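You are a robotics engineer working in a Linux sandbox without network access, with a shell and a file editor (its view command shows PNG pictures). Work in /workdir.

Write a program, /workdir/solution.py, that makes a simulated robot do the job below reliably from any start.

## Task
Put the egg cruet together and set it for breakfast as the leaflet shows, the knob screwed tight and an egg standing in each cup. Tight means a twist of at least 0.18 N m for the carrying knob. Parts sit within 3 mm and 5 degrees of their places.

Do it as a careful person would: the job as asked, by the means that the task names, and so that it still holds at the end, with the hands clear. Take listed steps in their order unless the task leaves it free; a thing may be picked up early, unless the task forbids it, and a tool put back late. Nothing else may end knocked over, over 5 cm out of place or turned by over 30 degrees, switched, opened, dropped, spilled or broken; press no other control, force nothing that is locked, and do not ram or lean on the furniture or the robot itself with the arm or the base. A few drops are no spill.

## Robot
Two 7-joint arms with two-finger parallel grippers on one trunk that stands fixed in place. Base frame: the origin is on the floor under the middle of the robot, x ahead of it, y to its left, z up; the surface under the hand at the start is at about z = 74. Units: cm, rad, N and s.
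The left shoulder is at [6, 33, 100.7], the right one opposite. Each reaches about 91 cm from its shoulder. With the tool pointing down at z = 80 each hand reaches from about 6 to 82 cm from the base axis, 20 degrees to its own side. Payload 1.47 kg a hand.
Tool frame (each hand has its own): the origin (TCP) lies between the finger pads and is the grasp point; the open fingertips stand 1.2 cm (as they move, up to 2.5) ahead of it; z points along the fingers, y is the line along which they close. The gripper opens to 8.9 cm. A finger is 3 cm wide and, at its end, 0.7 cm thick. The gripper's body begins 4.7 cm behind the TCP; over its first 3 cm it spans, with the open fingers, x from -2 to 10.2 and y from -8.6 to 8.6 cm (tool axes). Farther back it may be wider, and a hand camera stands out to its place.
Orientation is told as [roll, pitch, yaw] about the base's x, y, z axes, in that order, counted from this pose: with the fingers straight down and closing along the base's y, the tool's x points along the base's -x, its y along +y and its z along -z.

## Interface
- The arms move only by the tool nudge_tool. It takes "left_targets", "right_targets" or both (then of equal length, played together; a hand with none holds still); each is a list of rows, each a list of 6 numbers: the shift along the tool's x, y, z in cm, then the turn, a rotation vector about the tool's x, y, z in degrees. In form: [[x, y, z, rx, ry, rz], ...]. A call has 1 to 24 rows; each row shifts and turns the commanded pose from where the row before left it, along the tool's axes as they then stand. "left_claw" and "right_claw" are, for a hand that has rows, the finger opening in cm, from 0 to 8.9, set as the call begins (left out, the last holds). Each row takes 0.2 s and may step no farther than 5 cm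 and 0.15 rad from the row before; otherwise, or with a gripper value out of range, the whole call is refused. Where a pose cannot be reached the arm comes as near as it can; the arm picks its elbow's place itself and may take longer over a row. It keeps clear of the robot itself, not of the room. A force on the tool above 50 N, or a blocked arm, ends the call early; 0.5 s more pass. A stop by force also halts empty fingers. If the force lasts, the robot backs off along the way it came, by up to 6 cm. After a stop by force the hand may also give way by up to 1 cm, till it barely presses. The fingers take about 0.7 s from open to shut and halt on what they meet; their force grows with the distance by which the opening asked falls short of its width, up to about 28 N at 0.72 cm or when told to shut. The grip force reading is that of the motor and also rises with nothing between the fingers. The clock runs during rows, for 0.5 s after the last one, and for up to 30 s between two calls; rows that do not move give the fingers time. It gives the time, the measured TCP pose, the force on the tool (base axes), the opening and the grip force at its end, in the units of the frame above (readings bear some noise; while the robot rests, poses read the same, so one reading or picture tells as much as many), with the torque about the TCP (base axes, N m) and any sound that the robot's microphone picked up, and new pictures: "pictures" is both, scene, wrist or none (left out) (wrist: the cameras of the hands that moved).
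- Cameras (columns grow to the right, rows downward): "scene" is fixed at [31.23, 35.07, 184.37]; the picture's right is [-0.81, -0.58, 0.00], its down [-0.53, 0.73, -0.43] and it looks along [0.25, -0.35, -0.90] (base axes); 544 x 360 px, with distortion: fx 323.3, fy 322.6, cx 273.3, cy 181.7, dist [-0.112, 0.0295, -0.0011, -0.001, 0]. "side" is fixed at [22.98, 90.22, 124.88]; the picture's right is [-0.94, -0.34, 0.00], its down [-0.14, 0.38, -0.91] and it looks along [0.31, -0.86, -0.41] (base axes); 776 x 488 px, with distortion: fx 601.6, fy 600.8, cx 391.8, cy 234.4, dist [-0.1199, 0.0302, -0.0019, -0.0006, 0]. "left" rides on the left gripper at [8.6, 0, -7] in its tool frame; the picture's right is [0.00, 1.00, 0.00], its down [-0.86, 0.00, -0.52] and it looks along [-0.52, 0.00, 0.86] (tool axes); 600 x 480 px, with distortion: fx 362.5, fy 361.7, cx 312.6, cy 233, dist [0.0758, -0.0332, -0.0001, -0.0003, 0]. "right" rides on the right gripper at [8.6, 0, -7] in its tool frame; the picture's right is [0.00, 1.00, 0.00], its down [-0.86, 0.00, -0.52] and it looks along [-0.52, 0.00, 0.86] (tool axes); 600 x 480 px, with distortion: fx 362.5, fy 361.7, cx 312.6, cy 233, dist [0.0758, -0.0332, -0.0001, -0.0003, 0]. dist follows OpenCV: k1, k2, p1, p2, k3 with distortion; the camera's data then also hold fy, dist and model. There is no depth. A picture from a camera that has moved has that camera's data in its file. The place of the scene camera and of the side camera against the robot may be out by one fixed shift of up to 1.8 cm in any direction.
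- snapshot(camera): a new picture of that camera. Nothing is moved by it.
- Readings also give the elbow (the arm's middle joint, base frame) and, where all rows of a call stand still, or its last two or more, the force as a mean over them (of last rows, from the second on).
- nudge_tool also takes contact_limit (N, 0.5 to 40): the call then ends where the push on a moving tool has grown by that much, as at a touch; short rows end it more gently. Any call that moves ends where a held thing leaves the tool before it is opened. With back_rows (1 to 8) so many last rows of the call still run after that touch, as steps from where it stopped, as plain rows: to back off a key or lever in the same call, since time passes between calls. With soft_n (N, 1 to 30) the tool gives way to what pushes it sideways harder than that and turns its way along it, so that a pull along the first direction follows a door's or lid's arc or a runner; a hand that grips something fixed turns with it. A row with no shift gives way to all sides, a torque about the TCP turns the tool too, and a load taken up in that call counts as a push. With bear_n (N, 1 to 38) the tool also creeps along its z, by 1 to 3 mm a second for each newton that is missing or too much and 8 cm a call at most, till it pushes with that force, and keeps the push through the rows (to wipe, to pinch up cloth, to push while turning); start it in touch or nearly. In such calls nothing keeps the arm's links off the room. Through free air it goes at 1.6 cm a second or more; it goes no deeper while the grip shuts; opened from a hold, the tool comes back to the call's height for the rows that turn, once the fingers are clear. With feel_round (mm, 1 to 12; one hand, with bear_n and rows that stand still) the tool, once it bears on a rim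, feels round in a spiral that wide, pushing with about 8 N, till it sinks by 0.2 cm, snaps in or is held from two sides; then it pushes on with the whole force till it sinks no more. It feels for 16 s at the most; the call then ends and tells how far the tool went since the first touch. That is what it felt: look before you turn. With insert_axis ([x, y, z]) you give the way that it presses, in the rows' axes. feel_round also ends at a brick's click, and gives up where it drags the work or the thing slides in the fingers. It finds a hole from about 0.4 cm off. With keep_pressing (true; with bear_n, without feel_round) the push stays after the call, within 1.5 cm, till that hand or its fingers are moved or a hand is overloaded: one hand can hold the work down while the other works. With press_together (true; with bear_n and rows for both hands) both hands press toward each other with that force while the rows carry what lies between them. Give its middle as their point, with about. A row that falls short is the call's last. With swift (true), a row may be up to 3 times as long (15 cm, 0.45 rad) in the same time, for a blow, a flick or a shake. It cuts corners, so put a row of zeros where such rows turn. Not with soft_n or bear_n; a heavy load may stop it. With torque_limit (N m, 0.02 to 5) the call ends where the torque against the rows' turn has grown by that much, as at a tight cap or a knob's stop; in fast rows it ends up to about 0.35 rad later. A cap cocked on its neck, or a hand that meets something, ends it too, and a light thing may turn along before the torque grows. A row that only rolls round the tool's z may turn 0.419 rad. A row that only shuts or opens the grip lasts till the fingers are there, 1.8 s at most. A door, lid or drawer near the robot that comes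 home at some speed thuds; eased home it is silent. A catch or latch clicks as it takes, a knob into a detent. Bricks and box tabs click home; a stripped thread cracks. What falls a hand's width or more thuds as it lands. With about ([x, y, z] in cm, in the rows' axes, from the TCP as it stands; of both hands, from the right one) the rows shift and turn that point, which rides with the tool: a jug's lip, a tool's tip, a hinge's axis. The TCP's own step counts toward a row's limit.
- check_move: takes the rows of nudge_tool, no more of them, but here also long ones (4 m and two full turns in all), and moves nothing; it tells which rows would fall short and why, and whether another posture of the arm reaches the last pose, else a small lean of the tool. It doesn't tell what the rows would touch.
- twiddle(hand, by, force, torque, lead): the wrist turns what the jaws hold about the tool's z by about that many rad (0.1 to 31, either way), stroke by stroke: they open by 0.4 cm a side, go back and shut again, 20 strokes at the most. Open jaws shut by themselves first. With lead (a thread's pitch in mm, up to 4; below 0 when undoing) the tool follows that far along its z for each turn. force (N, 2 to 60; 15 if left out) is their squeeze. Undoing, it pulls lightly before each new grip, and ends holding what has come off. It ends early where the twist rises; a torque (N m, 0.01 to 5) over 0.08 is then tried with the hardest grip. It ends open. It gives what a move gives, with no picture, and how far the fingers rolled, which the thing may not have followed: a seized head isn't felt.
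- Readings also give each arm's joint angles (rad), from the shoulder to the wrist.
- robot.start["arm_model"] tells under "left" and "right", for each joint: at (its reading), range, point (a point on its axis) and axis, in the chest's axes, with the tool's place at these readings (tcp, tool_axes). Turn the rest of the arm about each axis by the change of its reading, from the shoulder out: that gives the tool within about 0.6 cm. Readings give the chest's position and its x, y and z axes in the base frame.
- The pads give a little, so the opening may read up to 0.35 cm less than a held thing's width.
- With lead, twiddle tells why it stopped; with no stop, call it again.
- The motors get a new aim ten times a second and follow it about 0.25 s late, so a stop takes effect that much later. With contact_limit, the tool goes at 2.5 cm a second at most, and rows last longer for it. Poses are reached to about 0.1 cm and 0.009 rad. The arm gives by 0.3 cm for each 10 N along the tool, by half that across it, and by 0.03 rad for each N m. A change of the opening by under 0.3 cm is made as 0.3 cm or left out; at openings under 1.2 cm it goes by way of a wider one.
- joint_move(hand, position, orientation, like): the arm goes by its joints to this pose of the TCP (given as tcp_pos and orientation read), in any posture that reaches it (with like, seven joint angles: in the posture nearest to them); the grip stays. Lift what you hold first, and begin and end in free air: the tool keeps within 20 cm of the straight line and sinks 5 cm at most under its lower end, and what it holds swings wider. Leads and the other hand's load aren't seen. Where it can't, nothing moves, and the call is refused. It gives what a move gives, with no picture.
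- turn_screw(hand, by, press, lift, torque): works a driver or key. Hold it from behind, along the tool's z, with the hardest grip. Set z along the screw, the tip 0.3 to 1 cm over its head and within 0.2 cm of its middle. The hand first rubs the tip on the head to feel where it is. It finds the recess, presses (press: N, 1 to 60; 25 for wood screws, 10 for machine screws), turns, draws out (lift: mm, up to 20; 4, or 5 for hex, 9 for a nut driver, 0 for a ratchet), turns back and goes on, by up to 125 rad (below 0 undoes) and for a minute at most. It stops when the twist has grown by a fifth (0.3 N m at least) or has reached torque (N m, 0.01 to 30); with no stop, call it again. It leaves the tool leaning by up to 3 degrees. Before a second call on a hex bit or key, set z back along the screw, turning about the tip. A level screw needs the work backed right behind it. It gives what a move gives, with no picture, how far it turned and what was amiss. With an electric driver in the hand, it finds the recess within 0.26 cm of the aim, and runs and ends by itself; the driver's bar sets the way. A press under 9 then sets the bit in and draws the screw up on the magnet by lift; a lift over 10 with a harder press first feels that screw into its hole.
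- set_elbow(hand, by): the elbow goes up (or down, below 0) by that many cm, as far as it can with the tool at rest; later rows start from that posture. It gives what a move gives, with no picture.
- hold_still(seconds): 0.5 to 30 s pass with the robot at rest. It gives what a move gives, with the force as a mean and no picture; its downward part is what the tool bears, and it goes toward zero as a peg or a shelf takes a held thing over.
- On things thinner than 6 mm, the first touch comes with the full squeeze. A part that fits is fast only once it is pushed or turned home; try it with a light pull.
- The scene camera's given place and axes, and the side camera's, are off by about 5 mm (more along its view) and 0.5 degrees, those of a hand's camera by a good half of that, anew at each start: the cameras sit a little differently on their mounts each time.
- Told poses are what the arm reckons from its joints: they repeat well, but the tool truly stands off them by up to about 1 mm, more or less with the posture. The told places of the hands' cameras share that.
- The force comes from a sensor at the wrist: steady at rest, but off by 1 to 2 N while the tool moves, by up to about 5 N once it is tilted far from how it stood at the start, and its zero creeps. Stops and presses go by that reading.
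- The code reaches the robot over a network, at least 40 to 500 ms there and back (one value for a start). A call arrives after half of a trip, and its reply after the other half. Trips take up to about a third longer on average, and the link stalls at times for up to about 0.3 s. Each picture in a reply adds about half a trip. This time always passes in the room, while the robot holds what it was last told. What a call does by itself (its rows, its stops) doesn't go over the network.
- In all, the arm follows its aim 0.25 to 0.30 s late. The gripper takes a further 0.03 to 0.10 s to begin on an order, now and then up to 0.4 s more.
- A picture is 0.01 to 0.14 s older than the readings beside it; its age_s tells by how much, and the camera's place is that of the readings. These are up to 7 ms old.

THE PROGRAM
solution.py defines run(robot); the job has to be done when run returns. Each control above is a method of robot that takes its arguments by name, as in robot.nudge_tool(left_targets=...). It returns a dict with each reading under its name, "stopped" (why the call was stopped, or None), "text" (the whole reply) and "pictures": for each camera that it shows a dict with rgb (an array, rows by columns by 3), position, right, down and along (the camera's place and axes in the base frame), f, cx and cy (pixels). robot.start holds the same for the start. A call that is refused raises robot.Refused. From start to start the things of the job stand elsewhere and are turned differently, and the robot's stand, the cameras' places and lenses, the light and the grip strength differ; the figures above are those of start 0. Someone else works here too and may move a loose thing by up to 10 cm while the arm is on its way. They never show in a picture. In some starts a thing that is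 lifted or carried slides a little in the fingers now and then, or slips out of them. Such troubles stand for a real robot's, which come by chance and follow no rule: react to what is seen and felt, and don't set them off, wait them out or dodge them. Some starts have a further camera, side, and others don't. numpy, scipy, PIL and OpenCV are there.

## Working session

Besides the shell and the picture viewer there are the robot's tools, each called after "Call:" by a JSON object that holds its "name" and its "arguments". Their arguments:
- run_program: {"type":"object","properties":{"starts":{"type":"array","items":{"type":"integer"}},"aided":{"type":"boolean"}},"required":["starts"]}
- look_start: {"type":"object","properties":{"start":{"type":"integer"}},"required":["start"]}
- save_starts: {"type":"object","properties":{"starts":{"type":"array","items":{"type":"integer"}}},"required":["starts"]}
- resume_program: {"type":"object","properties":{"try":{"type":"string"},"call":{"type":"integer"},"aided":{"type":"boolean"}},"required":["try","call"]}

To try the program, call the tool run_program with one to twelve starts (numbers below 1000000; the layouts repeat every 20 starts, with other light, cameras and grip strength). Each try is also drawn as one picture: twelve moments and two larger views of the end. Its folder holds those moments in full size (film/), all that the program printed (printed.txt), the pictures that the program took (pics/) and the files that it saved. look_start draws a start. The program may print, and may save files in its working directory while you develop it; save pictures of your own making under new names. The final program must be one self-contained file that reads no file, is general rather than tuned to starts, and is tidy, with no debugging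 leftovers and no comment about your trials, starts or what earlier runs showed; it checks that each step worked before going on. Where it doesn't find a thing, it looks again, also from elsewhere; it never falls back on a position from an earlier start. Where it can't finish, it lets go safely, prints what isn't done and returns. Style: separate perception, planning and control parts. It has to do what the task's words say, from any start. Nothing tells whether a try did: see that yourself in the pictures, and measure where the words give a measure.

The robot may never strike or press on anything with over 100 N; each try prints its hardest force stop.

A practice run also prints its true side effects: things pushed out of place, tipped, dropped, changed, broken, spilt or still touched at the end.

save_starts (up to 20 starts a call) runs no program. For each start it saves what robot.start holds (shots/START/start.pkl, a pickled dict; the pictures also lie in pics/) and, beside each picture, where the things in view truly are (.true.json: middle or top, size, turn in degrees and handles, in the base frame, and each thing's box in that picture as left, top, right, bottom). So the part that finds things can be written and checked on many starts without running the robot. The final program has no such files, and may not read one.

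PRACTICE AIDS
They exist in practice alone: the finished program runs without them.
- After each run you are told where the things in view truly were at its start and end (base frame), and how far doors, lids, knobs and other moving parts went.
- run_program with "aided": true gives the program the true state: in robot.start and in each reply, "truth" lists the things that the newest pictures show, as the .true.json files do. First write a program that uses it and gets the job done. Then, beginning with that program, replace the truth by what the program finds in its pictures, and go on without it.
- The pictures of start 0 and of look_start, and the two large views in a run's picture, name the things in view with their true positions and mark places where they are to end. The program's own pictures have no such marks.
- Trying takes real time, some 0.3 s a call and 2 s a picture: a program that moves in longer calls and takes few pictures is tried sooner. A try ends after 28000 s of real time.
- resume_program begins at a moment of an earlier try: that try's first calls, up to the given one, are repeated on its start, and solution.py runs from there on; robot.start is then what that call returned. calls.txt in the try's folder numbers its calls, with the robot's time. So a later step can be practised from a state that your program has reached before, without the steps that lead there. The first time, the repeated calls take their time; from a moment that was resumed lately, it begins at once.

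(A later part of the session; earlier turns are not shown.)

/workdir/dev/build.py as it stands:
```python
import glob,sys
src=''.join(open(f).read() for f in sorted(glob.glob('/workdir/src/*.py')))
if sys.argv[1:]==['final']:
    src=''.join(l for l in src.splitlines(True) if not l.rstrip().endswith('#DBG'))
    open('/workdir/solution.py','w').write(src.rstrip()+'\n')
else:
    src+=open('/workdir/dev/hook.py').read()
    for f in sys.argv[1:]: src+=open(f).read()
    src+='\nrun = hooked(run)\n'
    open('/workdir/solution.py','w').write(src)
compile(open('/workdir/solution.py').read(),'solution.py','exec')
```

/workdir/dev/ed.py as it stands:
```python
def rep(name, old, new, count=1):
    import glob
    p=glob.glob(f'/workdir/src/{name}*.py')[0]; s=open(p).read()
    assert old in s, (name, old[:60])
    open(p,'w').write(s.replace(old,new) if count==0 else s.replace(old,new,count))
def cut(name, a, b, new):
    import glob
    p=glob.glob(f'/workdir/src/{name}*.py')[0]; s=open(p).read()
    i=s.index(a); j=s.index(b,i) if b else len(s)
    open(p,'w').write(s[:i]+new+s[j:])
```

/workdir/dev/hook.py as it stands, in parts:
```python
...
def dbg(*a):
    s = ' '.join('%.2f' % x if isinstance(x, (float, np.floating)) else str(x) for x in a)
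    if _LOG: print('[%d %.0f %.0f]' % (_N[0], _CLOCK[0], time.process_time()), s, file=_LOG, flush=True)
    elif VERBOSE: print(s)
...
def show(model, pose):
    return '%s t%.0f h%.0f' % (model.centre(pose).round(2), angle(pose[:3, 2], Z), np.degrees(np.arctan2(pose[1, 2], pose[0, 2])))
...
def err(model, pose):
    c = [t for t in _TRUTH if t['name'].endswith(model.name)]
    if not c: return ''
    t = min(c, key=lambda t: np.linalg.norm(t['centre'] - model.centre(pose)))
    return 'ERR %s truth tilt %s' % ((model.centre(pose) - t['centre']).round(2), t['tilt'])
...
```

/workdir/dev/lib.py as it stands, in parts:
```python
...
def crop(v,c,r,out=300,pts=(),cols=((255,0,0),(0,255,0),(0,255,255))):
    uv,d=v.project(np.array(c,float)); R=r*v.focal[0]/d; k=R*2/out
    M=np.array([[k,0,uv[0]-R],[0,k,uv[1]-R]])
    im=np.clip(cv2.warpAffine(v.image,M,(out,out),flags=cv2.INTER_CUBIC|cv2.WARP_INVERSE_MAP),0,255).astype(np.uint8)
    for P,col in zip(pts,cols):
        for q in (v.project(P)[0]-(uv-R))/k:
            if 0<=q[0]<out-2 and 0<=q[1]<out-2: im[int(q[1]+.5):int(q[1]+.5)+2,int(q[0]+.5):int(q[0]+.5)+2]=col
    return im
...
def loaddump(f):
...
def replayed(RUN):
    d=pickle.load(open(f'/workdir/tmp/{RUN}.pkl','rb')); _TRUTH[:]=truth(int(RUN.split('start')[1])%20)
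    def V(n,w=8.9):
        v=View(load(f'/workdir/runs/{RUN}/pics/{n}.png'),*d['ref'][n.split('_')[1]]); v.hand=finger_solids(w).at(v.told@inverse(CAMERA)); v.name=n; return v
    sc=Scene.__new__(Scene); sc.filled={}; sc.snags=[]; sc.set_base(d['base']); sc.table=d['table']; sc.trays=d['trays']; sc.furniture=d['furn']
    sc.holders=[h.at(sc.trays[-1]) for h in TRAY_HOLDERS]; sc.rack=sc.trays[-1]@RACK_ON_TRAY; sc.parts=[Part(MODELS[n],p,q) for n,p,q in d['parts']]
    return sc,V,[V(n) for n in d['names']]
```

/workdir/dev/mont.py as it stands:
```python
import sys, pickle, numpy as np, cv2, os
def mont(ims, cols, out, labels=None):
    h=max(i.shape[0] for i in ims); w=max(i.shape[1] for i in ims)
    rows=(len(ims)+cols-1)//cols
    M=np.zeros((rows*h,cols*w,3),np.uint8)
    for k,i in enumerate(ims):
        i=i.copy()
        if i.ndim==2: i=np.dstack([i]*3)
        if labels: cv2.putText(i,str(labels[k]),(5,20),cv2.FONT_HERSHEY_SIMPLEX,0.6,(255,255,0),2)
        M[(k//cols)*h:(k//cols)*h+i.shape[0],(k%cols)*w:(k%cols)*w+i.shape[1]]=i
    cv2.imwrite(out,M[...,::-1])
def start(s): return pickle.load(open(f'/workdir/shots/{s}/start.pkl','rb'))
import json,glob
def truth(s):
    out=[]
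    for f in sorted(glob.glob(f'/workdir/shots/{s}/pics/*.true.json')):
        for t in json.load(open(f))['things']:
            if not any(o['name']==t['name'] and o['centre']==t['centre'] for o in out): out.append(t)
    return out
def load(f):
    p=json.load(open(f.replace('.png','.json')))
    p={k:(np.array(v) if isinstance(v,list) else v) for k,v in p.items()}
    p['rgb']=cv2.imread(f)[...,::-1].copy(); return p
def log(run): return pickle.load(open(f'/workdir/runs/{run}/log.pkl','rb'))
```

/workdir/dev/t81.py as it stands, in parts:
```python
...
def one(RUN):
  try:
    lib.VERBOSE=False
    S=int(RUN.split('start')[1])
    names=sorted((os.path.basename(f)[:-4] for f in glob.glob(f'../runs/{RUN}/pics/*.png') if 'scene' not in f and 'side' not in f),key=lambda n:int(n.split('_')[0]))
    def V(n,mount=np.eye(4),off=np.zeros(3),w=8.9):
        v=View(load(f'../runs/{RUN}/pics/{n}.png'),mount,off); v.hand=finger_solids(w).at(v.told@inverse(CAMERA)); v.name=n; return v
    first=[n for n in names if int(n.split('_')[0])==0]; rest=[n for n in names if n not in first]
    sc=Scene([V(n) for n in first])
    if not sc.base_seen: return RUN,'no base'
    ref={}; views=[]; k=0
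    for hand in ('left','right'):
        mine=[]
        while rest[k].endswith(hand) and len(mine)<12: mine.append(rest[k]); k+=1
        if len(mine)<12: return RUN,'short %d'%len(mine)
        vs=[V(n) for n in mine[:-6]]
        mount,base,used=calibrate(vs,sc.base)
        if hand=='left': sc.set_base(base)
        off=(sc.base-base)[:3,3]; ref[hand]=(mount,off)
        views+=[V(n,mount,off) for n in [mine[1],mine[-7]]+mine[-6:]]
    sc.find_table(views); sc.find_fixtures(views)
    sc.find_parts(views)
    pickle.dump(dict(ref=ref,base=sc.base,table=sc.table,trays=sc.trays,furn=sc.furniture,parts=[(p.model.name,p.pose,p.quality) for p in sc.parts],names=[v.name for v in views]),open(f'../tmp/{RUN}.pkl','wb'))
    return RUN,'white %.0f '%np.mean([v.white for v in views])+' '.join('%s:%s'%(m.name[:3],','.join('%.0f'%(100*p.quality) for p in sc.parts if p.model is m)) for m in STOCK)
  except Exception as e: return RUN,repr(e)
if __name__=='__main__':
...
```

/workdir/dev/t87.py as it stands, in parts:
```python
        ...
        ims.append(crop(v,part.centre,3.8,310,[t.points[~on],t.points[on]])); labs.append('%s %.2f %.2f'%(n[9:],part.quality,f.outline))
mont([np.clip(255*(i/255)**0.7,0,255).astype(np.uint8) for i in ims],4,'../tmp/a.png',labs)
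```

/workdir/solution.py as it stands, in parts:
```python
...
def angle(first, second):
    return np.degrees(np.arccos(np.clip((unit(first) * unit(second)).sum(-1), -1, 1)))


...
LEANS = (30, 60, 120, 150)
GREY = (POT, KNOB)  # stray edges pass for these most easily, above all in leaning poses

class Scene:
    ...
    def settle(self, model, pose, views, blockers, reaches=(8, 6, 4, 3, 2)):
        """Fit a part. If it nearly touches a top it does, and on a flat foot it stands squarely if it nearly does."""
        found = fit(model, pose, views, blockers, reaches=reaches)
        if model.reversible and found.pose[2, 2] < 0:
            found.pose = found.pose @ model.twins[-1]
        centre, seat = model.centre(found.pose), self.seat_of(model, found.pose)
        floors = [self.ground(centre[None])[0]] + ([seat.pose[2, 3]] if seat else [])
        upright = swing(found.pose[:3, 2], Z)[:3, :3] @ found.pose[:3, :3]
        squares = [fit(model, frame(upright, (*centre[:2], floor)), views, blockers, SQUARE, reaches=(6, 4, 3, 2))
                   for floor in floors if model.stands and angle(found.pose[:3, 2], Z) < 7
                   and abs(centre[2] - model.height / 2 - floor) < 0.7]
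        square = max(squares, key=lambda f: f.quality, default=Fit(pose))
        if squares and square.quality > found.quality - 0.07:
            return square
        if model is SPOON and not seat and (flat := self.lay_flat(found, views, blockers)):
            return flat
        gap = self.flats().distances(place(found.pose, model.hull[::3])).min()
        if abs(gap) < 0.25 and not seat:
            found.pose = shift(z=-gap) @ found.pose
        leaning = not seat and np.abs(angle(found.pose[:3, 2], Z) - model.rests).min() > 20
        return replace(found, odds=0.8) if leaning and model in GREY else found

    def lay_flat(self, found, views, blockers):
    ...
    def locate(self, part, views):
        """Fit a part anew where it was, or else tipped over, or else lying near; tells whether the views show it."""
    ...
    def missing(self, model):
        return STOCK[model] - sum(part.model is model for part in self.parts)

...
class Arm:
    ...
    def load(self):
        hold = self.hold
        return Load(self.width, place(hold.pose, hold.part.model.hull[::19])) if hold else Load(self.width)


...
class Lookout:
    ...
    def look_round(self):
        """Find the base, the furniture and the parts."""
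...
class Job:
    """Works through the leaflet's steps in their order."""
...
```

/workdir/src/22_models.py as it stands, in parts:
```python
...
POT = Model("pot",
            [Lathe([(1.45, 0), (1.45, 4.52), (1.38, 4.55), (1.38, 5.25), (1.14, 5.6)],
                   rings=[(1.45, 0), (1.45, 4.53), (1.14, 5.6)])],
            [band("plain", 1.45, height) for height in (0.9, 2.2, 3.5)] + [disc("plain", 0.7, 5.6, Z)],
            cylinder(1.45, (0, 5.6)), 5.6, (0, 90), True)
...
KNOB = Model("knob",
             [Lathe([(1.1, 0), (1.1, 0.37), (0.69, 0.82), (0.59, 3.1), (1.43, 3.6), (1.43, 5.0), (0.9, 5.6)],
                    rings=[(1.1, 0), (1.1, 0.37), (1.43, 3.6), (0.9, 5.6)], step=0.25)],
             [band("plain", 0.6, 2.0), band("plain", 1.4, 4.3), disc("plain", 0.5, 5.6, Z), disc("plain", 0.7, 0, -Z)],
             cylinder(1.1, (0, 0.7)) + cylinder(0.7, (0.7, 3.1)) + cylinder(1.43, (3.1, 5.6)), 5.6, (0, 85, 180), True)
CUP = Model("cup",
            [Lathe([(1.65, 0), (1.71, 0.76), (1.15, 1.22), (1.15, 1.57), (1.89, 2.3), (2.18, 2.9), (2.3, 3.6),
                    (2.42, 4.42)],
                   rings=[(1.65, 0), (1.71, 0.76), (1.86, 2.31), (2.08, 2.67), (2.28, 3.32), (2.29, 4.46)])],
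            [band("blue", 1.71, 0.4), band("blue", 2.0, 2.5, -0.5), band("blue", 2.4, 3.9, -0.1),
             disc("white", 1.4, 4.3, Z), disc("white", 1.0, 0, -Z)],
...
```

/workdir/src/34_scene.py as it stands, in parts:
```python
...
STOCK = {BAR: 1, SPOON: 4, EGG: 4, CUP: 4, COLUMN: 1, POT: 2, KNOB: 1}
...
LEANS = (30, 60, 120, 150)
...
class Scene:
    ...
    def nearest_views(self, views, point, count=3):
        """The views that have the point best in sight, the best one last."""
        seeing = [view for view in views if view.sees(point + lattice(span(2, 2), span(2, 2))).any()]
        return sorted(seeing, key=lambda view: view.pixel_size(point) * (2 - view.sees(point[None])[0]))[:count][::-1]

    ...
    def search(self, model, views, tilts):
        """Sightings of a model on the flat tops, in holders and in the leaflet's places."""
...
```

```bash
cd /workdir/dev; sed -i "s/sc.find_parts(views)/sc.find_parts(views,[])/; s/>=18\]/>=29 and not os.path.basename(r).startswith('031')]/" t81.py; python - <<'E'
s=open('t81.py').read()
s=s.replace("for m in STOCK)\n  except","for m in STOCK if m in(CUP,POT,KNOB))+' | '+' '.join('%s %s'%(p.model.name,show(p.model,p.pose)) for p in sc.parts if p.model is KNOB or min([np.linalg.norm(t['centre']-p.centre) for t in truth(S%20) if t['name'].endswith(p.model.name)])>0.8)\n  except")
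open('t81.py','w').write(s)
E
OMP_NUM_THREADS=1 OPENBLAS_NUM_THREADS=1 timeout 570 python t81.py 2
```

```text
029_start126 white 143 cup:72,68,68,67 pot:79,58 kno: | 
029_start127 white 174 cup:72,71,69,66 pot:79 kno:52 | knob [70.95 22.55 75.97] t71 h62
029_start128 white 147 cup:80,76,71,71 pot:83,59 kno:53 | knob [59.85 19.95 76.2 ] t87 h-132
029_start129 white 181 cup:69,69,67,52 pot:79,54 kno:55 | knob [61.22 35.95 76.11] t85 h-172
029_start130 short 11
029_start131 white 140 cup:74,71,69,57 pot:55 kno:52 | knob [58.98 28.22 76.16] t86 h-81
030_start132 white 147 cup:76,74,74,72 pot:82,63 kno:56 | knob [52.24 20.47 75.35] t97 h-160
030_start133 white 169 cup:78,75,73,72 pot:79,60 kno:61 | knob [68.06 26.97 76.2 ] t85 h-9
030_start134 white 166 cup:72,69,69,58 pot:75,52 kno:56 | knob [54.84 42.58 76.22] t86 h-8
030_start135 white 148 cup:71,71,67,55 pot:78,62 kno:66 | knob [72.95 16.38 75.7 ] t97 h-31
030_start136 white 199 cup:73,72,71,70 pot:79,78 kno:62 | knob [77.16 20.65 77.56] t0 h-151
030_start137 white 153 cup:73,72,67,66 pot:55 kno:56 | knob [68.81 23.5  76.  ] t71 h85
032_start120 white 145 cup:74,74,72,71 pot:79,58 kno:64 | knob [73.89 18.41 76.29] t84 h157
032_start121 white 151 cup:71,71,68,67 pot:64,57 kno:53 | knob [80.89 20.86 75.37] t85 h-84
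032_start122 white 179 cup:65,62,59,59 pot:78,63 kno:55 | knob [66.83 18.19 76.38] t85 h-38
032_start123 white 138 cup:81,71,68,62 pot:74,53 kno: | 
032_start138 white 163 cup:68,67,65,64 pot:67 kno:63 | knob [55.46 16.17 76.09] t85 h-36
032_start139 white 174 cup:64,60,55 pot:76,58 kno: | 
```

```bash
cd /workdir/dev; cat > t90.py <<'E'
from lib import *
import lib
ims=[];labs=[]
for run in ('029_start131','030_start137','032_start138','029_start127','032_start139'):
    sc,V,views=replayed(run)
    m=CUP if '139' in run else POT
    sc.parts=[p for p in sc.parts if p.model is not m]
    T=[t for t in lib._TRUTH if t['name'].endswith(m.name)]
    print(run,[(t['name'],t['centre'],t['tilt']) for t in T])
    for tilts in (m.rests,LEANS):
        ss=sorted(sc.search(m,views,tilts),key=lambda p:-p.quality)[:6]
        print('  ',[(show(m,p.pose),round(float(p.quality),2)) for p in ss])
    if m is POT and len(ims)<16:
      for t in T:
        for v in sc.nearest_views(views,np.array(t['centre']),4)[-2:]:
            ims.append(crop(v,t['centre'],6,300)); labs.append(run[-3:]+t['name'][:4])
mont(ims,4,'../tmp/a.png',labs)
E
python t90.py
```

```text
029_start131 [('salt pot', [76.1, -13.1, 76.7], 54), ('pepper pot', [75.9, -8.3, 76.6], 57)]
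   [('[ 76.24 -12.91  76.71] t59 h-0', 0.5), ('[ 76.11 -12.9   76.42] t120 h180', 0.44), ('[58.38 16.61 78.51] t0 h-134', 0.4), ('[ 52.78 -11.87  77.73] t8 h96', 0.38), ('[67.99 51.07 75.48] t90 h-0', 0.36), ('[53.39 11.06 78.5 ] t0 h-142', 0.36)]
   [('[ 76.22 -12.9   76.88] t52 h0', 0.55), ('[ 75.38 -12.88  76.23] t128 h-180', 0.49), ('[75.95 -8.23 76.78] t56 h0', 0.47), ('[ 76.1  -12.89  76.45] t121 h180', 0.43), ('[33.23 30.11 77.  ] t151 h-134', 0.32), ('[ 52.65 -20.51  77.91] t25 h-93', 0.31)]
030_start137 [('salt pot', [81.6, -13.0, 76.5], 64), ('pepper pot', [81.7, -18.4, 76.5], 62)]
   [('[ 81.6  -13.22  75.6 ] t76 h-3', 0.49), ('[ 80.85 -16.1   75.67] t107 h177', 0.48), ('[ 80.9  -10.18  75.28] t82 h-3', 0.44), ('[ 57.49 -12.18  77.32] t8 h115', 0.39), ('[63.3  16.57 78.51] t0 h40', 0.39), ('[ 81.77 -16.17  76.02] t79 h-5', 0.39)]
   [('[ 81.63 -12.98  76.63] t62 h1', 0.55), ('[ 81.71 -18.36  76.11] t61 h2', 0.47), ('[ 80.97 -15.78  76.64] t62 h1', 0.37), ('[80.78 -9.95 76.28] t72 h1', 0.37), ('[ 81.55 -18.87  76.63] t62 h2', 0.37), ('[82.5  49.75 77.17] t26 h-129', 0.31)]
032_start138 [('salt pot', [72.4, -30.4, 77.7], 0), ('pepper pot', [58.4, -33.6, 77.7], 0)]
   [('[ 72.61 -30.38  77.57] t0 h-133', 0.67), ('[ 58.62 -33.59  77.57] t0 h150', 0.48), ('[ 52.82 -21.82  78.28] t5 h129', 0.43), ('[58.54  6.45 78.49] t0 h-55', 0.42), ('[53.56  0.91 78.49] t0 h159', 0.36), ('[58.56  6.46 77.67] t0 h-64', 0.3)]
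   [('[ 59.18 -33.13  77.88] t18 h-141', 0.45), ('[ 72.47 -29.83  77.85] t16 h-73', 0.44), ('[ 72.85 -31.36  77.92] t28 h99', 0.35), ('[ 73.94 -30.98  77.26] t149 h-20', 0.35), ('[ 52.59 -29.72  77.46] t155 h-103', 0.34), ('[54.2  -6.65 78.17] t24 h-60', 0.3)]
029_start127 [('salt pot', [56.8, -20.9, 77.7], 0), ('pepper pot', [72.8, -9.9, 77.7], 0)]
   [('[ 56.78 -20.94  77.51] t0 h-125', 0.79), ('[72.91 -9.94 77.51] t0 h-155', 0.49), ('[ 52.53 -19.25  77.76] t13 h94', 0.45), ('[ 52.65 -11.74  77.51] t0 h113', 0.4), ('[ 52.45 -19.29  77.67] t8 h95', 0.39), ('[58.28 16.49 78.51] t0 h-8', 0.39)]
   [('[ 57.22 -20.57  77.76] t13 h-138', 0.48), ('[ 56.08 -20.2   77.15] t154 h137', 0.35), ('[ 57.19 -20.09  77.2 ] t155 h58', 0.32), ('[ 56.29 -20.24  77.84] t22 h-55', 0.31), ('[61.65  3.86 78.28] t31 h-176', 0.3), ('[54.03  3.36 78.21] t25 h-51', 0.3)]
032_start139 [('egg cup', [66.3, 31.6, 77.1], 0), ('egg cup', [60.3, 20.9, 77.1], 0), ('egg cup', [57.8, 49.2, 76.0], 79), ('egg cup', [67.9, 18.8, 77.1], 0)]
   [('[66.2  31.71 77.03] t0 h-174', 0.64), ('[60.32 21.01 77.03] t0 h-67', 0.6), ('[67.86 19.01 77.03] t0 h78', 0.55), ('[57.88 49.29 76.1 ] t81 h90', 0.47), ('[66.18 31.73 78.1 ] t161 h-37', 0.27)]
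   [('[66.2  31.71 77.03] t0 h179', 0.65), ('[68.06 19.2  77.26] t9 h-132', 0.62), ('[67.85 18.95 77.03] t0 h32', 0.58), ('[66.24 31.43 77.35] t13 h84', 0.57), ('[66.59 31.78 77.33] t13 h-178', 0.56), ('[68.21 18.95 77.31] t11 h164', 0.52)]
```

View /workdir/tmp/a.png

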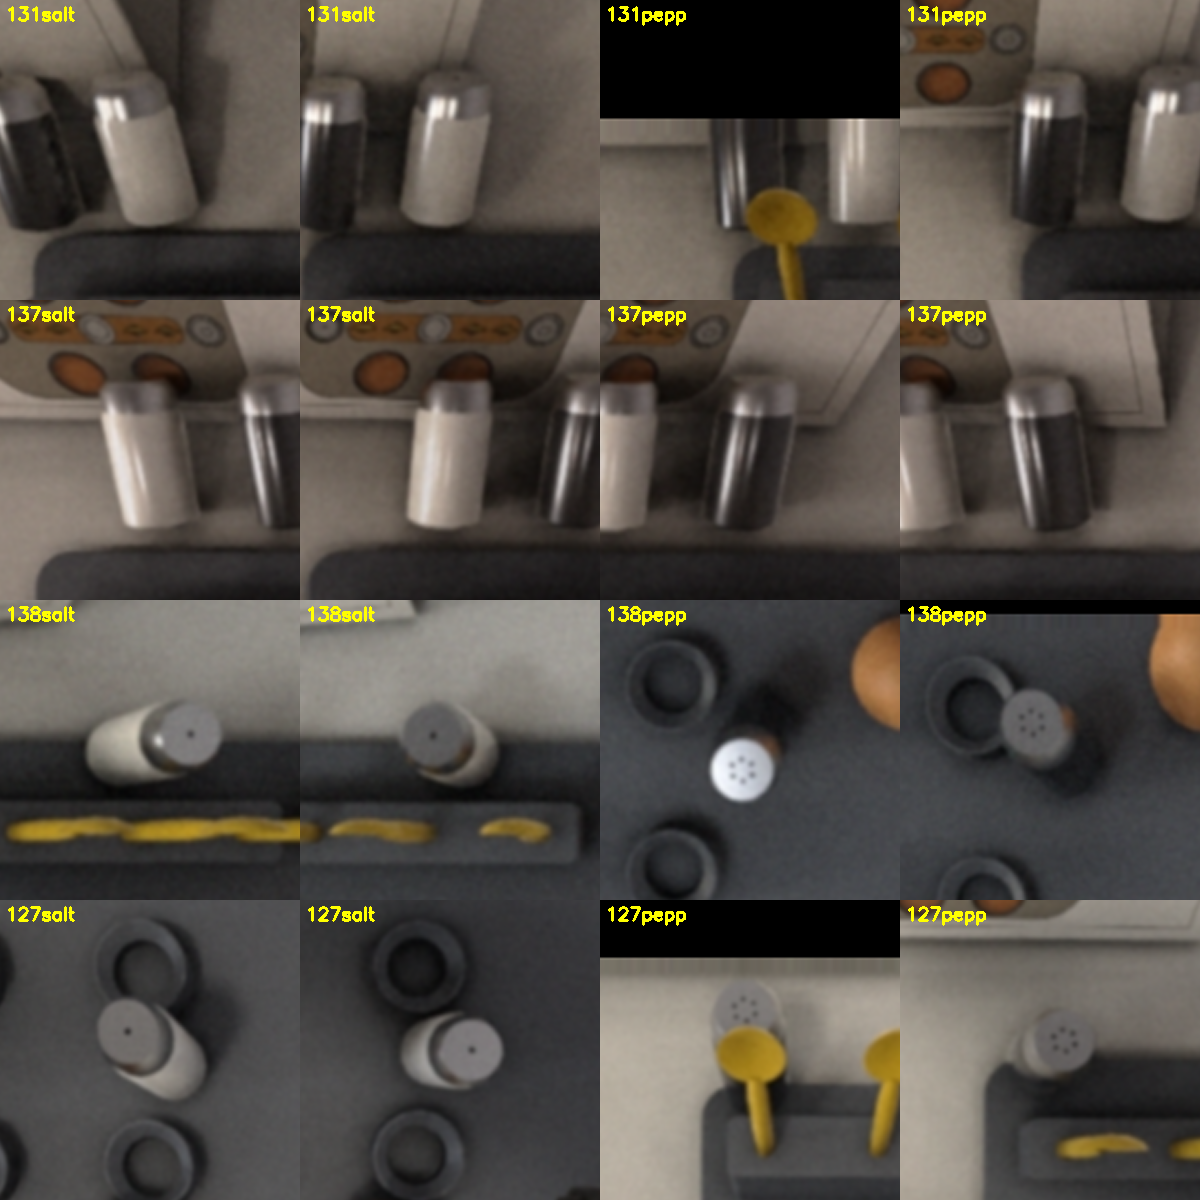

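```bash
cd /workdir/dev; cat > e59.py <<'E'
from ed import *
rep('34', '''        leaning = not seat and np.abs(angle(found.pose[:3, 2], Z) - model.rests).min() > 20
        return replace(found, odds=0.8) if leaning and model in GREY else found
''', '''        teetering = not seat and 45 < abs(angle(found.pose[:3, 2], Z) - 90) < 78
        return replace(found, odds=0.8) if teetering and model in GREY else found
''')
rep('34', '''above all in leaning poses''', '''above all for one that is tilted only a little''')
E
python e59.py; python build.py final; awk 'length>120' ../solution.py; python - <<'E'
from lib import *
print([[t['tilt'] for t in truth(s) if t['name'].endswith('pot')] for s in range(20)])
E
cat > t91.py <<'E'
from lib import *
import lib,os,sys
from multiprocessing import Pool
lib.VERBOSE=False
def one(o):
    seen=[]
    lib.dbg=lambda *a: seen.append(a) if a[0]=='locate' else 0
    views,sc,part,d=loaddump('../runs/'+o[1]+'_inspect.pkl'); sc.parts.append(part)
    lib.LIKELY=0.0; sc.locate(part,views); a=seen[-1]
    return o[0],o[1],part.quality,a[2],a[4]
if __name__=='__main__':
    res=pickle.load(open('../tmp/close2.pkl','rb'))
    pt=sorted([x for x in res if x[0]=='pot' and x[8]<1.2],key=lambda x:x[3])[:12]
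    pf=[x for x in res if x[0]=='pot' and x[8]>=1.2 and x[3]<0.46]
    kt=sorted([x for x in res if x[0]=='knob' and x[2]],key=lambda x:x[3])[:8]
    kf=[x for x in res if x[0]=='knob' and not x[2] and x[4][2]<83 and x[4][1]<14]
    with Pool(2) as p:
        for label,group in (('pot true',pt),('pot false',pf),('knob true',kt),('knob false',kf)):
            r=sorted(p.map(one,group),key=lambda x:x[2]*(1 if 'true' in label else -1))
            print(label,len(r),np.round([x[2] for x in r[:12]],2),flush=True)
            for x in r[:5]: print('    ',x[1],'%.2f'%x[2],x[3],x[4][:28])
E
OMP_NUM_THREADS=1 OPENBLAS_NUM_THREADS=1 timeout 575 python t91.py
```

```text
[[0, 0], [0, 0], [90, 0], [0, 0], [0, 90], [0, 0], [0, 0], [0, 0], [0, 0], [0, 0], [0, 90], [54, 57], [0, 0], [90, 0], [0, 0], [0, 0], [90, 90], [64, 62], [0, 0], [90, 0]]
pot true 12 [0.46 0.47 0.48 0.52 0.53 0.54 0.54 0.54 0.54 0.55 0.55 0.57]
     023_start63/d1019 0.46 [ 68.95 -23.68  77.6 ] t0 h-17 ERR [-0.05  0.02 -0.1 ] trut
     018_start7/d087 0.47 [72.88 -9.96 77.59] t0 h15 ERR [ 0.08 -0.06 -0.11] trut
     018_start3/d722 0.48 [ 69.06 -23.84  77.67] t0 h-33 ERR [ 0.06 -0.14 -0.03] trut
     019_start7/d526 0.52 [72.89 -9.97 77.59] t0 h25 ERR [ 0.09 -0.07 -0.11] trut
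     028_start503/d740 0.53 [ 69.   -24.04  77.65] t0 h6 ERR [-0.   -0.34 -0.05] trut
pot false 23 [0.46 0.4  0.37 0.36 0.36 0.35 0.35 0.34 0.33 0.31 0.31 0.3 ]
     028_start501/d1765 0.46 [62.52 -9.15 77.22] t90 h150 ERR [-1.68 26.05 -0.48] trut
     028_start503/d107 0.40 [62.87 -6.34 76.98] t143 h-14 ERR [-6.13 17.36 -0.72] trut
     018_start7/d128 0.37 [ 51.76 -20.72  76.8 ] t132 h144 ERR [-5.04  0.18 -0.9 ] trut
     028_start501/d2056 0.36 [63.46 -9.77 77.05] t88 h-29 ERR [-0.74 25.43 -0.65] trut
     018_start7/d094 0.36 [79.61 10.99 77.15] t31 h-95 ERR [ 6.81 20.89 -0.55] trut
knob true 8 [0.49 0.49 0.49 0.51 0.51 0.52 0.53 0.53]
     025_start99/d080 0.49 [77.22 21.26 76.15] t85 h60 
     024_start94/d139 0.49 [54.77 41.34 76.18] t85 h-12 
     020_start5/d103 0.49 [75.76 16.79 75.38] t85 h88 
     026_start110/d157 0.51 [72.78 28.33 76.04] t71 h-161 
     028_start503/d376 0.51 [57.54 33.65 76.06] t85 h68 
knob false 63 [0.4  0.38 0.36 0.36 0.36 0.36 0.35 0.34 0.33 0.32 0.32 0.32]
     018_start7/d108 0.40 [ 72.89 -10.08  77.62] t178 h-63 
     018_start3/d087 0.38 [ 69.01 -23.71  77.67] t179 h-135 
     020_start10/d089 0.36 [ 50.09 -15.19  77.49] t46 h54 
     020_start12/d096 0.36 [ 58.24 -24.49  76.92] t45 h51 
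     028_start503/d080 0.36 [ 69.01 -23.84  77.66] t179 h42 
```

```bash
cd /workdir/dev; cat > only_survey.py <<'E'
def run(robot):
    job = Job(robot)
    job.lookout.look_round()
    for p in job.scene.parts: dbg('HAVE', p.model.name, show(p.model, p.pose), p.quality, err(p.model, p.pose))
    print({m.name: job.scene.missing(m) for m in STOCK}, [(p.model.name, show(p.model, p.pose), round(float(p.quality), 2)) for p in job.scene.parts if p.model in GREY])
E
python build.py only_survey.py; tail -8 ../solution.py
```

```text
    return run
def run(robot):
    job = Job(robot)
    job.lookout.look_round()
    for p in job.scene.parts: dbg('HAVE', p.model.name, show(p.model, p.pose), p.quality, err(p.model, p.pose))
    print({m.name: job.scene.missing(m) for m in STOCK}, [(p.model.name, show(p.model, p.pose), round(float(p.quality), 2)) for p in job.scene.parts if p.model in GREY])

run = hooked(run)
```

Call:
{"name": "run_program", "arguments": {"starts": [123,127,131,137,139,63], "aided": true}}

```text
start 123: the program ran to its end; ended at 164 s after 87 calls; force stops 0; side effects: none; picture: runs/033_start123/film.png
truly, at the start (base frame, cm): wooden column middle [46.5, 25.0, 76.4], turned 48.0 degrees; spoon bar middle [78.5, 43.9, 74.5], turned -89.0 degrees; egg cup middle [63.2, 45.4, 77.1], turned -67.0 degrees; boiled egg middle [49.4, -29.9, 76.8], turned 75.0 degrees; egg cup middle [62.9, 21.8, 77.1], turned 28.0 degrees; boiled egg middle [48.1, -18.6, 76.2], turned 109.0 degrees; egg cup middle [73.6, 32.9, 77.1], turned -31.0 degrees; boiled egg middle [60.6, -33.1, 77.7], turned -42.0 degrees; egg cup middle [75.5, 15.1, 76.0], turned 169.0 degrees; boiled egg middle [53.2, -39.3, 77.7], turned -58.0 degrees; egg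 spoon middle [73.9, -15.5, 80.7], turned -90.0 degrees; egg spoon middle [73.9, -20.0, 80.7], turned -90.0 degrees; egg spoon middle [73.9, -24.5, 80.7], turned -90.0 degrees; egg spoon middle [73.9, -29.0, 80.7], turned -90.0 degrees; salt pot middle [77.5, -29.6, 77.7], turned 95.0 degrees; pepper pot middle [69.0, -23.7, 77.7], turned 31.0 degrees
truly, at the end (base frame, cm): wooden column middle [46.5, 25.0, 76.4], turned 48.0 degrees; spoon bar middle [78.5, 43.9, 74.5], turned -89.0 degrees; egg cup middle [63.2, 45.4, 77.1], turned -67.0 degrees; boiled egg middle [49.4, -29.9, 76.8], turned 75.0 degrees; egg cup middle [62.9, 21.8, 77.1], turned 28.0 degrees; boiled egg middle [48.1, -18.6, 76.2], turned 109.0 degrees; egg cup middle [73.6, 32.9, 77.1], turned -31.0 degrees; boiled egg middle [60.6, -33.1, 77.7], turned -42.0 degrees; egg cup middle [75.5, 15.1, 76.0], turned 169.0 degrees; boiled egg middle [53.2, -39.3, 77.7], turned -58.0 degrees; egg spoon middle [73.9, -15.5, 80.7], turned -90.0 degrees; egg spoon middle [73.9, -20.0, 80.7], turned -90.0 degrees; egg spoon middle [73.9, -24.5, 80.7], turned -90.0 degrees; egg spoon middle [73.9, -29.0, 80.7], turned -90.0 degrees; salt pot middle [77.5, -29.6, 77.7], turned 95.0 degrees; pepper pot middle [69.0, -23.7, 77.7], turned 31.0 degrees
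{'spoon bar': 0, 'spoon': 0, 'egg': 0, 'cup': 0, 'column': 0, 'pot': 0, 'knob': 0} [('pot', '[ 77.4  -29.52  77.53] t0 h-39', 0.74), ('pot', '[ 68.92 -23.58  77.53] t0 h179', 0.6), ('knob', '[57.75 34.1  76.17] t85 h68', 0.63)]

start 127: the program ran to its end; ended at 180 s after 86 calls; force stops 0; side effects: none; picture: runs/033_start127/film.png
truly, at the start (base frame, cm): wooden column middle [36.1, 45.0, 76.4], turned -118.0 degrees; spoon bar middle [71.6, 45.4, 75.4], turned -85.0 degrees; egg cup middle [63.1, 46.2, 77.1], turned -172.0 degrees; boiled egg middle [48.4, -18.3, 77.7], turned -128.0 degrees; egg cup middle [58.7, 36.3, 77.1], turned 28.0 degrees; boiled egg middle [42.9, -9.8, 76.8], turned 150.0 degrees; egg cup middle [61.3, 28.8, 77.1], turned 13.0 degrees; boiled egg middle [56.7, -9.9, 77.7], turned -59.0 degrees; egg cup middle [72.3, 32.5, 77.1], turned 3.0 degrees; boiled egg middle [77.6, -31.2, 76.2], turned -49.0 degrees; egg spoon middle [68.9, -10.5, 80.7], turned -90.0 degrees; egg spoon middle [68.9, -15.0, 80.7], turned -90.0 degrees; egg spoon middle [68.9, -19.5, 80.7], turned -90.0 degrees; egg spoon middle [68.9, -24.0, 80.7], turned -90.0 degrees; salt pot middle [56.8, -20.9, 77.7], turned -165.0 degrees; pepper pot middle [72.8, -9.9, 77.7], turned 70.0 degrees
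truly, at the end (base frame, cm): wooden column middle [36.1, 45.0, 76.4], turned -118.0 degrees; spoon bar middle [71.6, 45.4, 75.4], turned -85.0 degrees; egg cup middle [63.1, 46.2, 77.1], turned -172.0 degrees; boiled egg middle [48.4, -18.3, 77.7], turned -128.0 degrees; egg cup middle [58.7, 36.3, 77.1], turned 28.0 degrees; boiled egg middle [42.9, -9.8, 76.8], turned 150.0 degrees; egg cup middle [61.3, 28.8, 77.1], turned 13.0 degrees; boiled egg middle [56.7, -9.9, 77.7], turned -59.0 degrees; egg cup middle [72.3, 32.5, 77.1], turned 3.0 degrees; boiled egg middle [77.6, -31.2, 76.2], turned -49.0 degrees; egg spoon middle [68.9, -10.5, 80.7], turned -90.0 degrees; egg spoon middle [68.9, -15.0, 80.7], turned -90.0 degrees; egg spoon middle [68.9, -19.5, 80.7], turned -90.0 degrees; egg spoon middle [68.9, -24.0, 80.7], turned -90.0 degrees; salt pot middle [56.8, -20.9, 77.7], turned -165.0 degrees; pepper pot middle [72.8, -9.9, 77.7], turned 70.0 degrees
{'spoon bar': 0, 'spoon': 0, 'egg': 0, 'cup': 0, 'column': 0, 'pot': 0, 'knob': 0} [('pot', '[ 56.8  -20.96  77.52] t0 h-159', 0.78), ('pot', '[72.86 -9.78 77.52] t0 h46', 0.56), ('knob', '[70.98 22.61 75.98] t71 h62', 0.57)]

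start 131: the program ran to its end; ended at 154 s after 90 calls; force stops 0; side effects: none; picture: runs/033_start131/film.png
truly, at the start (base frame, cm): wooden column middle [32.0, 32.5, 76.4], turned -71.0 degrees; spoon bar middle [71.6, 50.5, 75.3], turned 69.0 degrees; egg cup middle [57.0, 40.6, 77.1], turned 64.0 degrees; boiled egg middle [44.4, -24.2, 76.3], turned -73.0 degrees; egg cup middle [52.6, 32.6, 77.1], turned -174.0 degrees; boiled egg middle [44.8, -13.7, 76.8], turned 39.0 degrees; egg cup middle [62.2, 54.1, 76.1], turned 11.0 degrees; boiled egg middle [61.5, -7.7, 77.7], turned 11.0 degrees; egg cup middle [64.8, 35.1, 77.1], turned 151.0 degrees; boiled egg middle [65.7, -29.3, 77.7], turned 2.0 degrees; egg spoon middle [68.9, -10.5, 80.7], turned -90.0 degrees; egg spoon middle [68.9, -15.0, 80.7], turned -90.0 degrees; egg spoon middle [68.9, -19.5, 80.7], turned -90.0 degrees; egg spoon middle [68.9, -24.0, 80.7], turned -90.0 degrees; salt pot middle [76.1, -13.1, 76.7], turned -111.0 degrees; pepper pot middle [75.9, -8.3, 76.6], turned -175.0 degrees
truly, at the end (base frame, cm): wooden column middle [32.0, 32.5, 76.4], turned -71.0 degrees; spoon bar middle [71.6, 50.5, 75.3], turned 69.0 degrees; egg cup middle [57.0, 40.6, 77.1], turned 64.0 degrees; boiled egg middle [44.4, -24.2, 76.3], turned -73.0 degrees; egg cup middle [52.6, 32.6, 77.1], turned -174.0 degrees; boiled egg middle [44.8, -13.7, 76.8], turned 39.0 degrees; egg cup middle [62.2, 54.1, 76.1], turned 11.0 degrees; boiled egg middle [61.5, -7.7, 77.7], turned 11.0 degrees; egg cup middle [64.8, 35.1, 77.1], turned 151.0 degrees; boiled egg middle [65.7, -29.3, 77.7], turned 2.0 degrees; egg spoon middle [68.9, -10.5, 80.7], turned -90.0 degrees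; egg spoon middle [68.9, -15.0, 80.7], turned -90.0 degrees; egg spoon middle [68.9, -19.5, 80.7], turned -90.0 degrees; egg spoon middle [68.9, -24.0, 80.7], turned -90.0 degrees; salt pot middle [76.1, -13.1, 76.7], turned -111.0 degrees; pepper pot middle [75.9, -8.3, 76.6], turned -175.0 degrees
{'spoon bar': 0, 'spoon': 0, 'egg': 0, 'cup': 0, 'column': 0, 'pot': 0, 'knob': 0} [('pot', '[ 76.13 -12.95  76.87] t54 h1', 0.65), ('knob', '[58.95 28.21 76.13] t85 h-81', 0.53), ('pot', '[75.93 -8.21 76.77] t57 h1', 0.6)]

start 137: the program ran to its end; ended at 184 s after 90 calls; force stops 0; side effects: none; picture: runs/033_start137/film.png
truly, at the start (base frame, cm): wooden column middle [47.8, 42.1, 76.4], turned -28.0 degrees; spoon bar middle [78.7, 45.6, 75.4], turned 72.0 degrees; egg cup middle [63.2, 49.5, 77.1], turned 102.0 degrees; boiled egg middle [54.8, -3.5, 76.2], turned 21.0 degrees; egg cup middle [58.8, 33.6, 77.1], turned 61.0 degrees; boiled egg middle [46.9, -16.3, 76.8], turned 0.0 degrees; egg cup middle [71.8, 46.1, 77.1], turned -101.0 degrees; boiled egg middle [60.7, -8.9, 77.7], turned -131.0 degrees; egg cup middle [76.2, 32.7, 77.1], turned 8.0 degrees; boiled egg middle [69.3, -24.3, 77.7], turned -113.0 degrees; egg spoon middle [73.9, -10.5, 80.7], turned -90.0 degrees; egg spoon middle [73.9, -15.0, 80.7], turned -90.0 degrees; egg spoon middle [73.9, -19.5, 80.7], turned -90.0 degrees; egg spoon middle [73.9, -24.0, 80.7], turned -90.0 degrees; salt pot middle [81.6, -13.0, 76.5], turned -90.0 degrees; pepper pot middle [81.7, -18.4, 76.5], turned -94.0 degrees
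truly, at the end (base frame, cm): wooden column middle [47.8, 42.1, 76.4], turned -28.0 degrees; spoon bar middle [78.7, 45.6, 75.4], turned 72.0 degrees; egg cup middle [63.2, 49.5, 77.1], turned 102.0 degrees; boiled egg middle [54.8, -3.5, 76.2], turned 21.0 degrees; egg cup middle [58.8, 33.6, 77.1], turned 61.0 degrees; boiled egg middle [46.9, -16.3, 76.8], turned 0.0 degrees; egg cup middle [71.8, 46.1, 77.1], turned -101.0 degrees; boiled egg middle [60.7, -8.9, 77.7], turned -131.0 degrees; egg cup middle [76.2, 32.7, 77.1], turned 8.0 degrees; boiled egg middle [69.3, -24.3, 77.7], turned -113.0 degrees; egg spoon middle [73.9, -10.5, 80.7], turned -90.0 degrees; egg spoon middle [73.9, -15.0, 80.7], turned -90.0 degrees; egg spoon middle [73.9, -19.5, 80.7], turned -90.0 degrees; egg spoon middle [73.9, -24.0, 80.7], turned -90.0 degrees; salt pot middle [81.6, -13.0, 76.5], turned -90.0 degrees; pepper pot middle [81.7, -18.4, 76.5], turned -94.0 degrees
{'spoon bar': 0, 'spoon': 0, 'egg': 0, 'cup': 0, 'column': 0, 'pot': 0, 'knob': 0} [('pot', '[ 81.51 -12.98  76.43] t68 h0', 0.67), ('knob', '[68.88 23.55 75.99] t71 h85', 0.56), ('pot', '[ 81.59 -18.25  76.61] t63 h3', 0.65)]

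start 139: the program ran to its end; ended at 261 s after 123 calls; force stops 0; side effects: none; picture: runs/033_start139/film.png
truly, at the start (base frame, cm): wooden column middle [47.8, 23.2, 76.4], turned 129.0 degrees; spoon bar middle [77.7, 32.7, 75.4], turned 116.0 degrees; egg cup middle [66.3, 31.6, 77.1], turned 37.0 degrees; boiled egg middle [51.2, -12.1, 76.8], turned -6.0 degrees; egg cup middle [60.3, 20.9, 77.1], turned -98.0 degrees; boiled egg middle [47.6, -21.1, 76.8], turned -60.0 degrees; egg cup middle [57.8, 49.2, 76.0], turned 143.0 degrees; boiled egg middle [65.6, -15.6, 77.9], turned -91.0 degrees; egg cup middle [67.9, 18.8, 77.1], turned 92.0 degrees; boiled egg middle [68.3, -27.1, 77.7], turned 164.0 degrees; egg spoon middle [74.2, -14.3, 80.7], turned -91.0 degrees; egg spoon middle [74.1, -18.8, 80.7], turned -91.0 degrees; egg spoon middle [74.0, -23.3, 80.7], turned -91.0 degrees; egg spoon middle [73.8, -27.8, 80.7], turned -91.0 degrees; salt pot middle [81.9, -30.4, 75.4], turned -92.0 degrees; pepper pot middle [60.4, -35.2, 77.7], turned 158.0 degrees
truly, at the end (base frame, cm): wooden column middle [47.8, 23.2, 76.4], turned 129.0 degrees; spoon bar middle [77.7, 32.7, 75.4], turned 116.0 degrees; egg cup middle [66.3, 31.6, 77.1], turned 37.0 degrees; boiled egg middle [51.2, -12.1, 76.8], turned -6.0 degrees; egg cup middle [60.3, 20.9, 77.1], turned -98.0 degrees; boiled egg middle [47.6, -21.1, 76.8], turned -60.0 degrees; egg cup middle [57.8, 49.2, 76.0], turned 143.0 degrees; boiled egg middle [65.6, -15.6, 77.9], turned -91.0 degrees; egg cup middle [67.9, 18.8, 77.1], turned 92.0 degrees; boiled egg middle [68.3, -27.1, 77.7], turned 164.0 degrees; egg spoon middle [74.2, -14.3, 80.7], turned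 -91.0 degrees; egg spoon middle [74.1, -18.8, 80.7], turned -91.0 degrees; egg spoon middle [74.0, -23.3, 80.7], turned -91.0 degrees; egg spoon middle [73.8, -27.8, 80.7], turned -91.0 degrees; salt pot middle [81.9, -30.4, 75.4], turned -92.0 degrees; pepper pot middle [60.4, -35.2, 77.7], turned 158.0 degrees
{'spoon bar': 0, 'spoon': 0, 'egg': 0, 'cup': 0, 'column': 0, 'pot': 0, 'knob': 0} [('pot', '[ 81.83 -30.3   75.53] t89 h-2', 0.75), ('pot', '[ 60.2 -35.   77.6] t0 h152', 0.69), ('knob', '[77.07 21.44 76.18] t85 h60', 0.44)]

start 63: the program ran to its end; ended at 177 s after 93 calls; force stops 0; side effects: none; picture: runs/033_start63/film.png
truly, at the start (base frame, cm): wooden column middle [46.5, 25.0, 76.4], turned 48.0 degrees; spoon bar middle [78.5, 43.9, 74.5], turned -89.0 degrees; egg cup middle [63.2, 45.4, 77.1], turned -67.0 degrees; boiled egg middle [49.4, -29.9, 76.8], turned 75.0 degrees; egg cup middle [62.9, 21.8, 77.1], turned 28.0 degrees; boiled egg middle [48.1, -18.6, 76.2], turned 109.0 degrees; egg cup middle [73.6, 32.9, 77.1], turned -31.0 degrees; boiled egg middle [60.6, -33.1, 77.7], turned -42.0 degrees; egg cup middle [75.5, 15.1, 76.0], turned 169.0 degrees; boiled egg middle [53.2, -39.3, 77.7], turned -58.0 degrees; egg spoon middle [73.9, -15.5, 80.7], turned -90.0 degrees; egg spoon middle [73.9, -20.0, 80.7], turned -90.0 degrees; egg spoon middle [73.9, -24.5, 80.7], turned -90.0 degrees; egg spoon middle [73.9, -29.0, 80.7], turned -90.0 degrees; salt pot middle [77.5, -29.6, 77.7], turned 95.0 degrees; pepper pot middle [69.0, -23.7, 77.7], turned 31.0 degrees
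truly, at the end (base frame, cm): wooden column middle [46.5, 25.0, 76.4], turned 48.0 degrees; spoon bar middle [78.5, 43.9, 74.5], turned -89.0 degrees; egg cup middle [63.2, 45.4, 77.1], turned -67.0 degrees; boiled egg middle [49.4, -29.9, 76.8], turned 75.0 degrees; egg cup middle [62.9, 21.8, 77.1], turned 28.0 degrees; boiled egg middle [48.1, -18.6, 76.2], turned 109.0 degrees; egg cup middle [73.6, 32.9, 77.1], turned -31.0 degrees; boiled egg middle [60.6, -33.1, 77.7], turned -42.0 degrees; egg cup middle [75.5, 15.1, 76.0], turned 169.0 degrees; boiled egg middle [53.2, -39.3, 77.7], turned -58.0 degrees; egg spoon middle [73.9, -15.5, 80.7], turned -90.0 degrees; egg spoon middle [73.9, -20.0, 80.7], turned -90.0 degrees; egg spoon middle [73.9, -24.5, 80.7], turned -90.0 degrees; egg spoon middle [73.9, -29.0, 80.7], turned -90.0 degrees; salt pot middle [77.5, -29.6, 77.7], turned 95.0 degrees; pepper pot middle [69.0, -23.7, 77.7], turned 31.0 degrees
{'spoon bar': 0, 'spoon': 0, 'egg': 0, 'cup': 0, 'column': 0, 'pot': 0, 'knob': 0} [('pot', '[ 77.48 -29.39  77.69] t0 h-20', 0.67), ('pot', '[ 69.01 -23.56  77.69] t0 h-172', 0.53), ('knob', '[57.79 34.24 76.36] t85 h68', 0.59)]
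```

```bash
cd /workdir; W=170 dev/lg 033_start139 0 300 "locate|gone|tipped|near" | head -40; ls runs/033_start139 | grep inspect | tr '\n' ' '
```

```text
80 locate cup [67.93 18.94 77.04] t0 h168 q 0.81 0.83 2.0 ERR [0.03 0.14 -0.06] tt 0
85 locate pot [60.2 -35. 77.6] t0 h152 q 0.69 1.00 2.0 ERR [-0.2 0.2 -0.1] tt 0
85 gone []
90 locate cup [57.82 49.41 76.05] t79 h88 q 0.66 0.96 2.0 ERR [0.02 0.21 0.05] tt 79
97 tipped [57.53 -15.12 76.65] t178 h82 0.27 [57.15 -14.99 76.48] t123 h-9 0.27
97 near [57.23 -14.98 76.78] t127 h-13 0.31
97 locate knob [57.53 -15.12 76.65] t178 h82 q 0.27 1.00 1.8 
103 tipped [77.07 21.44 76.18] t85 h60 0.44 [77.97 21.71 76.68] t62 h-117 0.25
103 near [77.07 21.44 76.18] t85 h60 0.44
103 locate knob [77.07 21.44 76.18] t85 h60 q 0.44 1.00 2.0 
111 tipped [57.36 -23.01 78.07] t2 h109 0.19 [56.43 -22.9 77.73] t35 h131 0.29
111 near [57.97 -21.51 77.3] t56 h54 0.30
111 locate knob [56.43 -22.9 77.73] t35 h131 q 0.37 1.00 1.9 
117 tipped [62.94 -4.91 78.57] t175 h-23 0.25 [63.14 -4.89 78.7] t46 h118 0.18
117 near [58.22 -1.43 78.37] t113 h68 0.27
117 locate knob [62.94 -4.91 78.57] t175 h-23 q 0.25 1.00 2.0 
123 tipped [58.6 47.79 74.88] t93 h-83 0.20 [58.91 47.77 75.18] t96 h-93 0.00
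123 near [57.67 45.99 76.42] t59 h-82 0.24
123 locate knob [58.6 47.79 74.88] t93 h-83 q 0.20 1.00 1.1 
d080_inspect.pkl d085_inspect.pkl d090_inspect.pkl d097_inspect.pkl d103_inspect.pkl d111_inspect.pkl d117_inspect.pkl d123_inspect.pkl 
```

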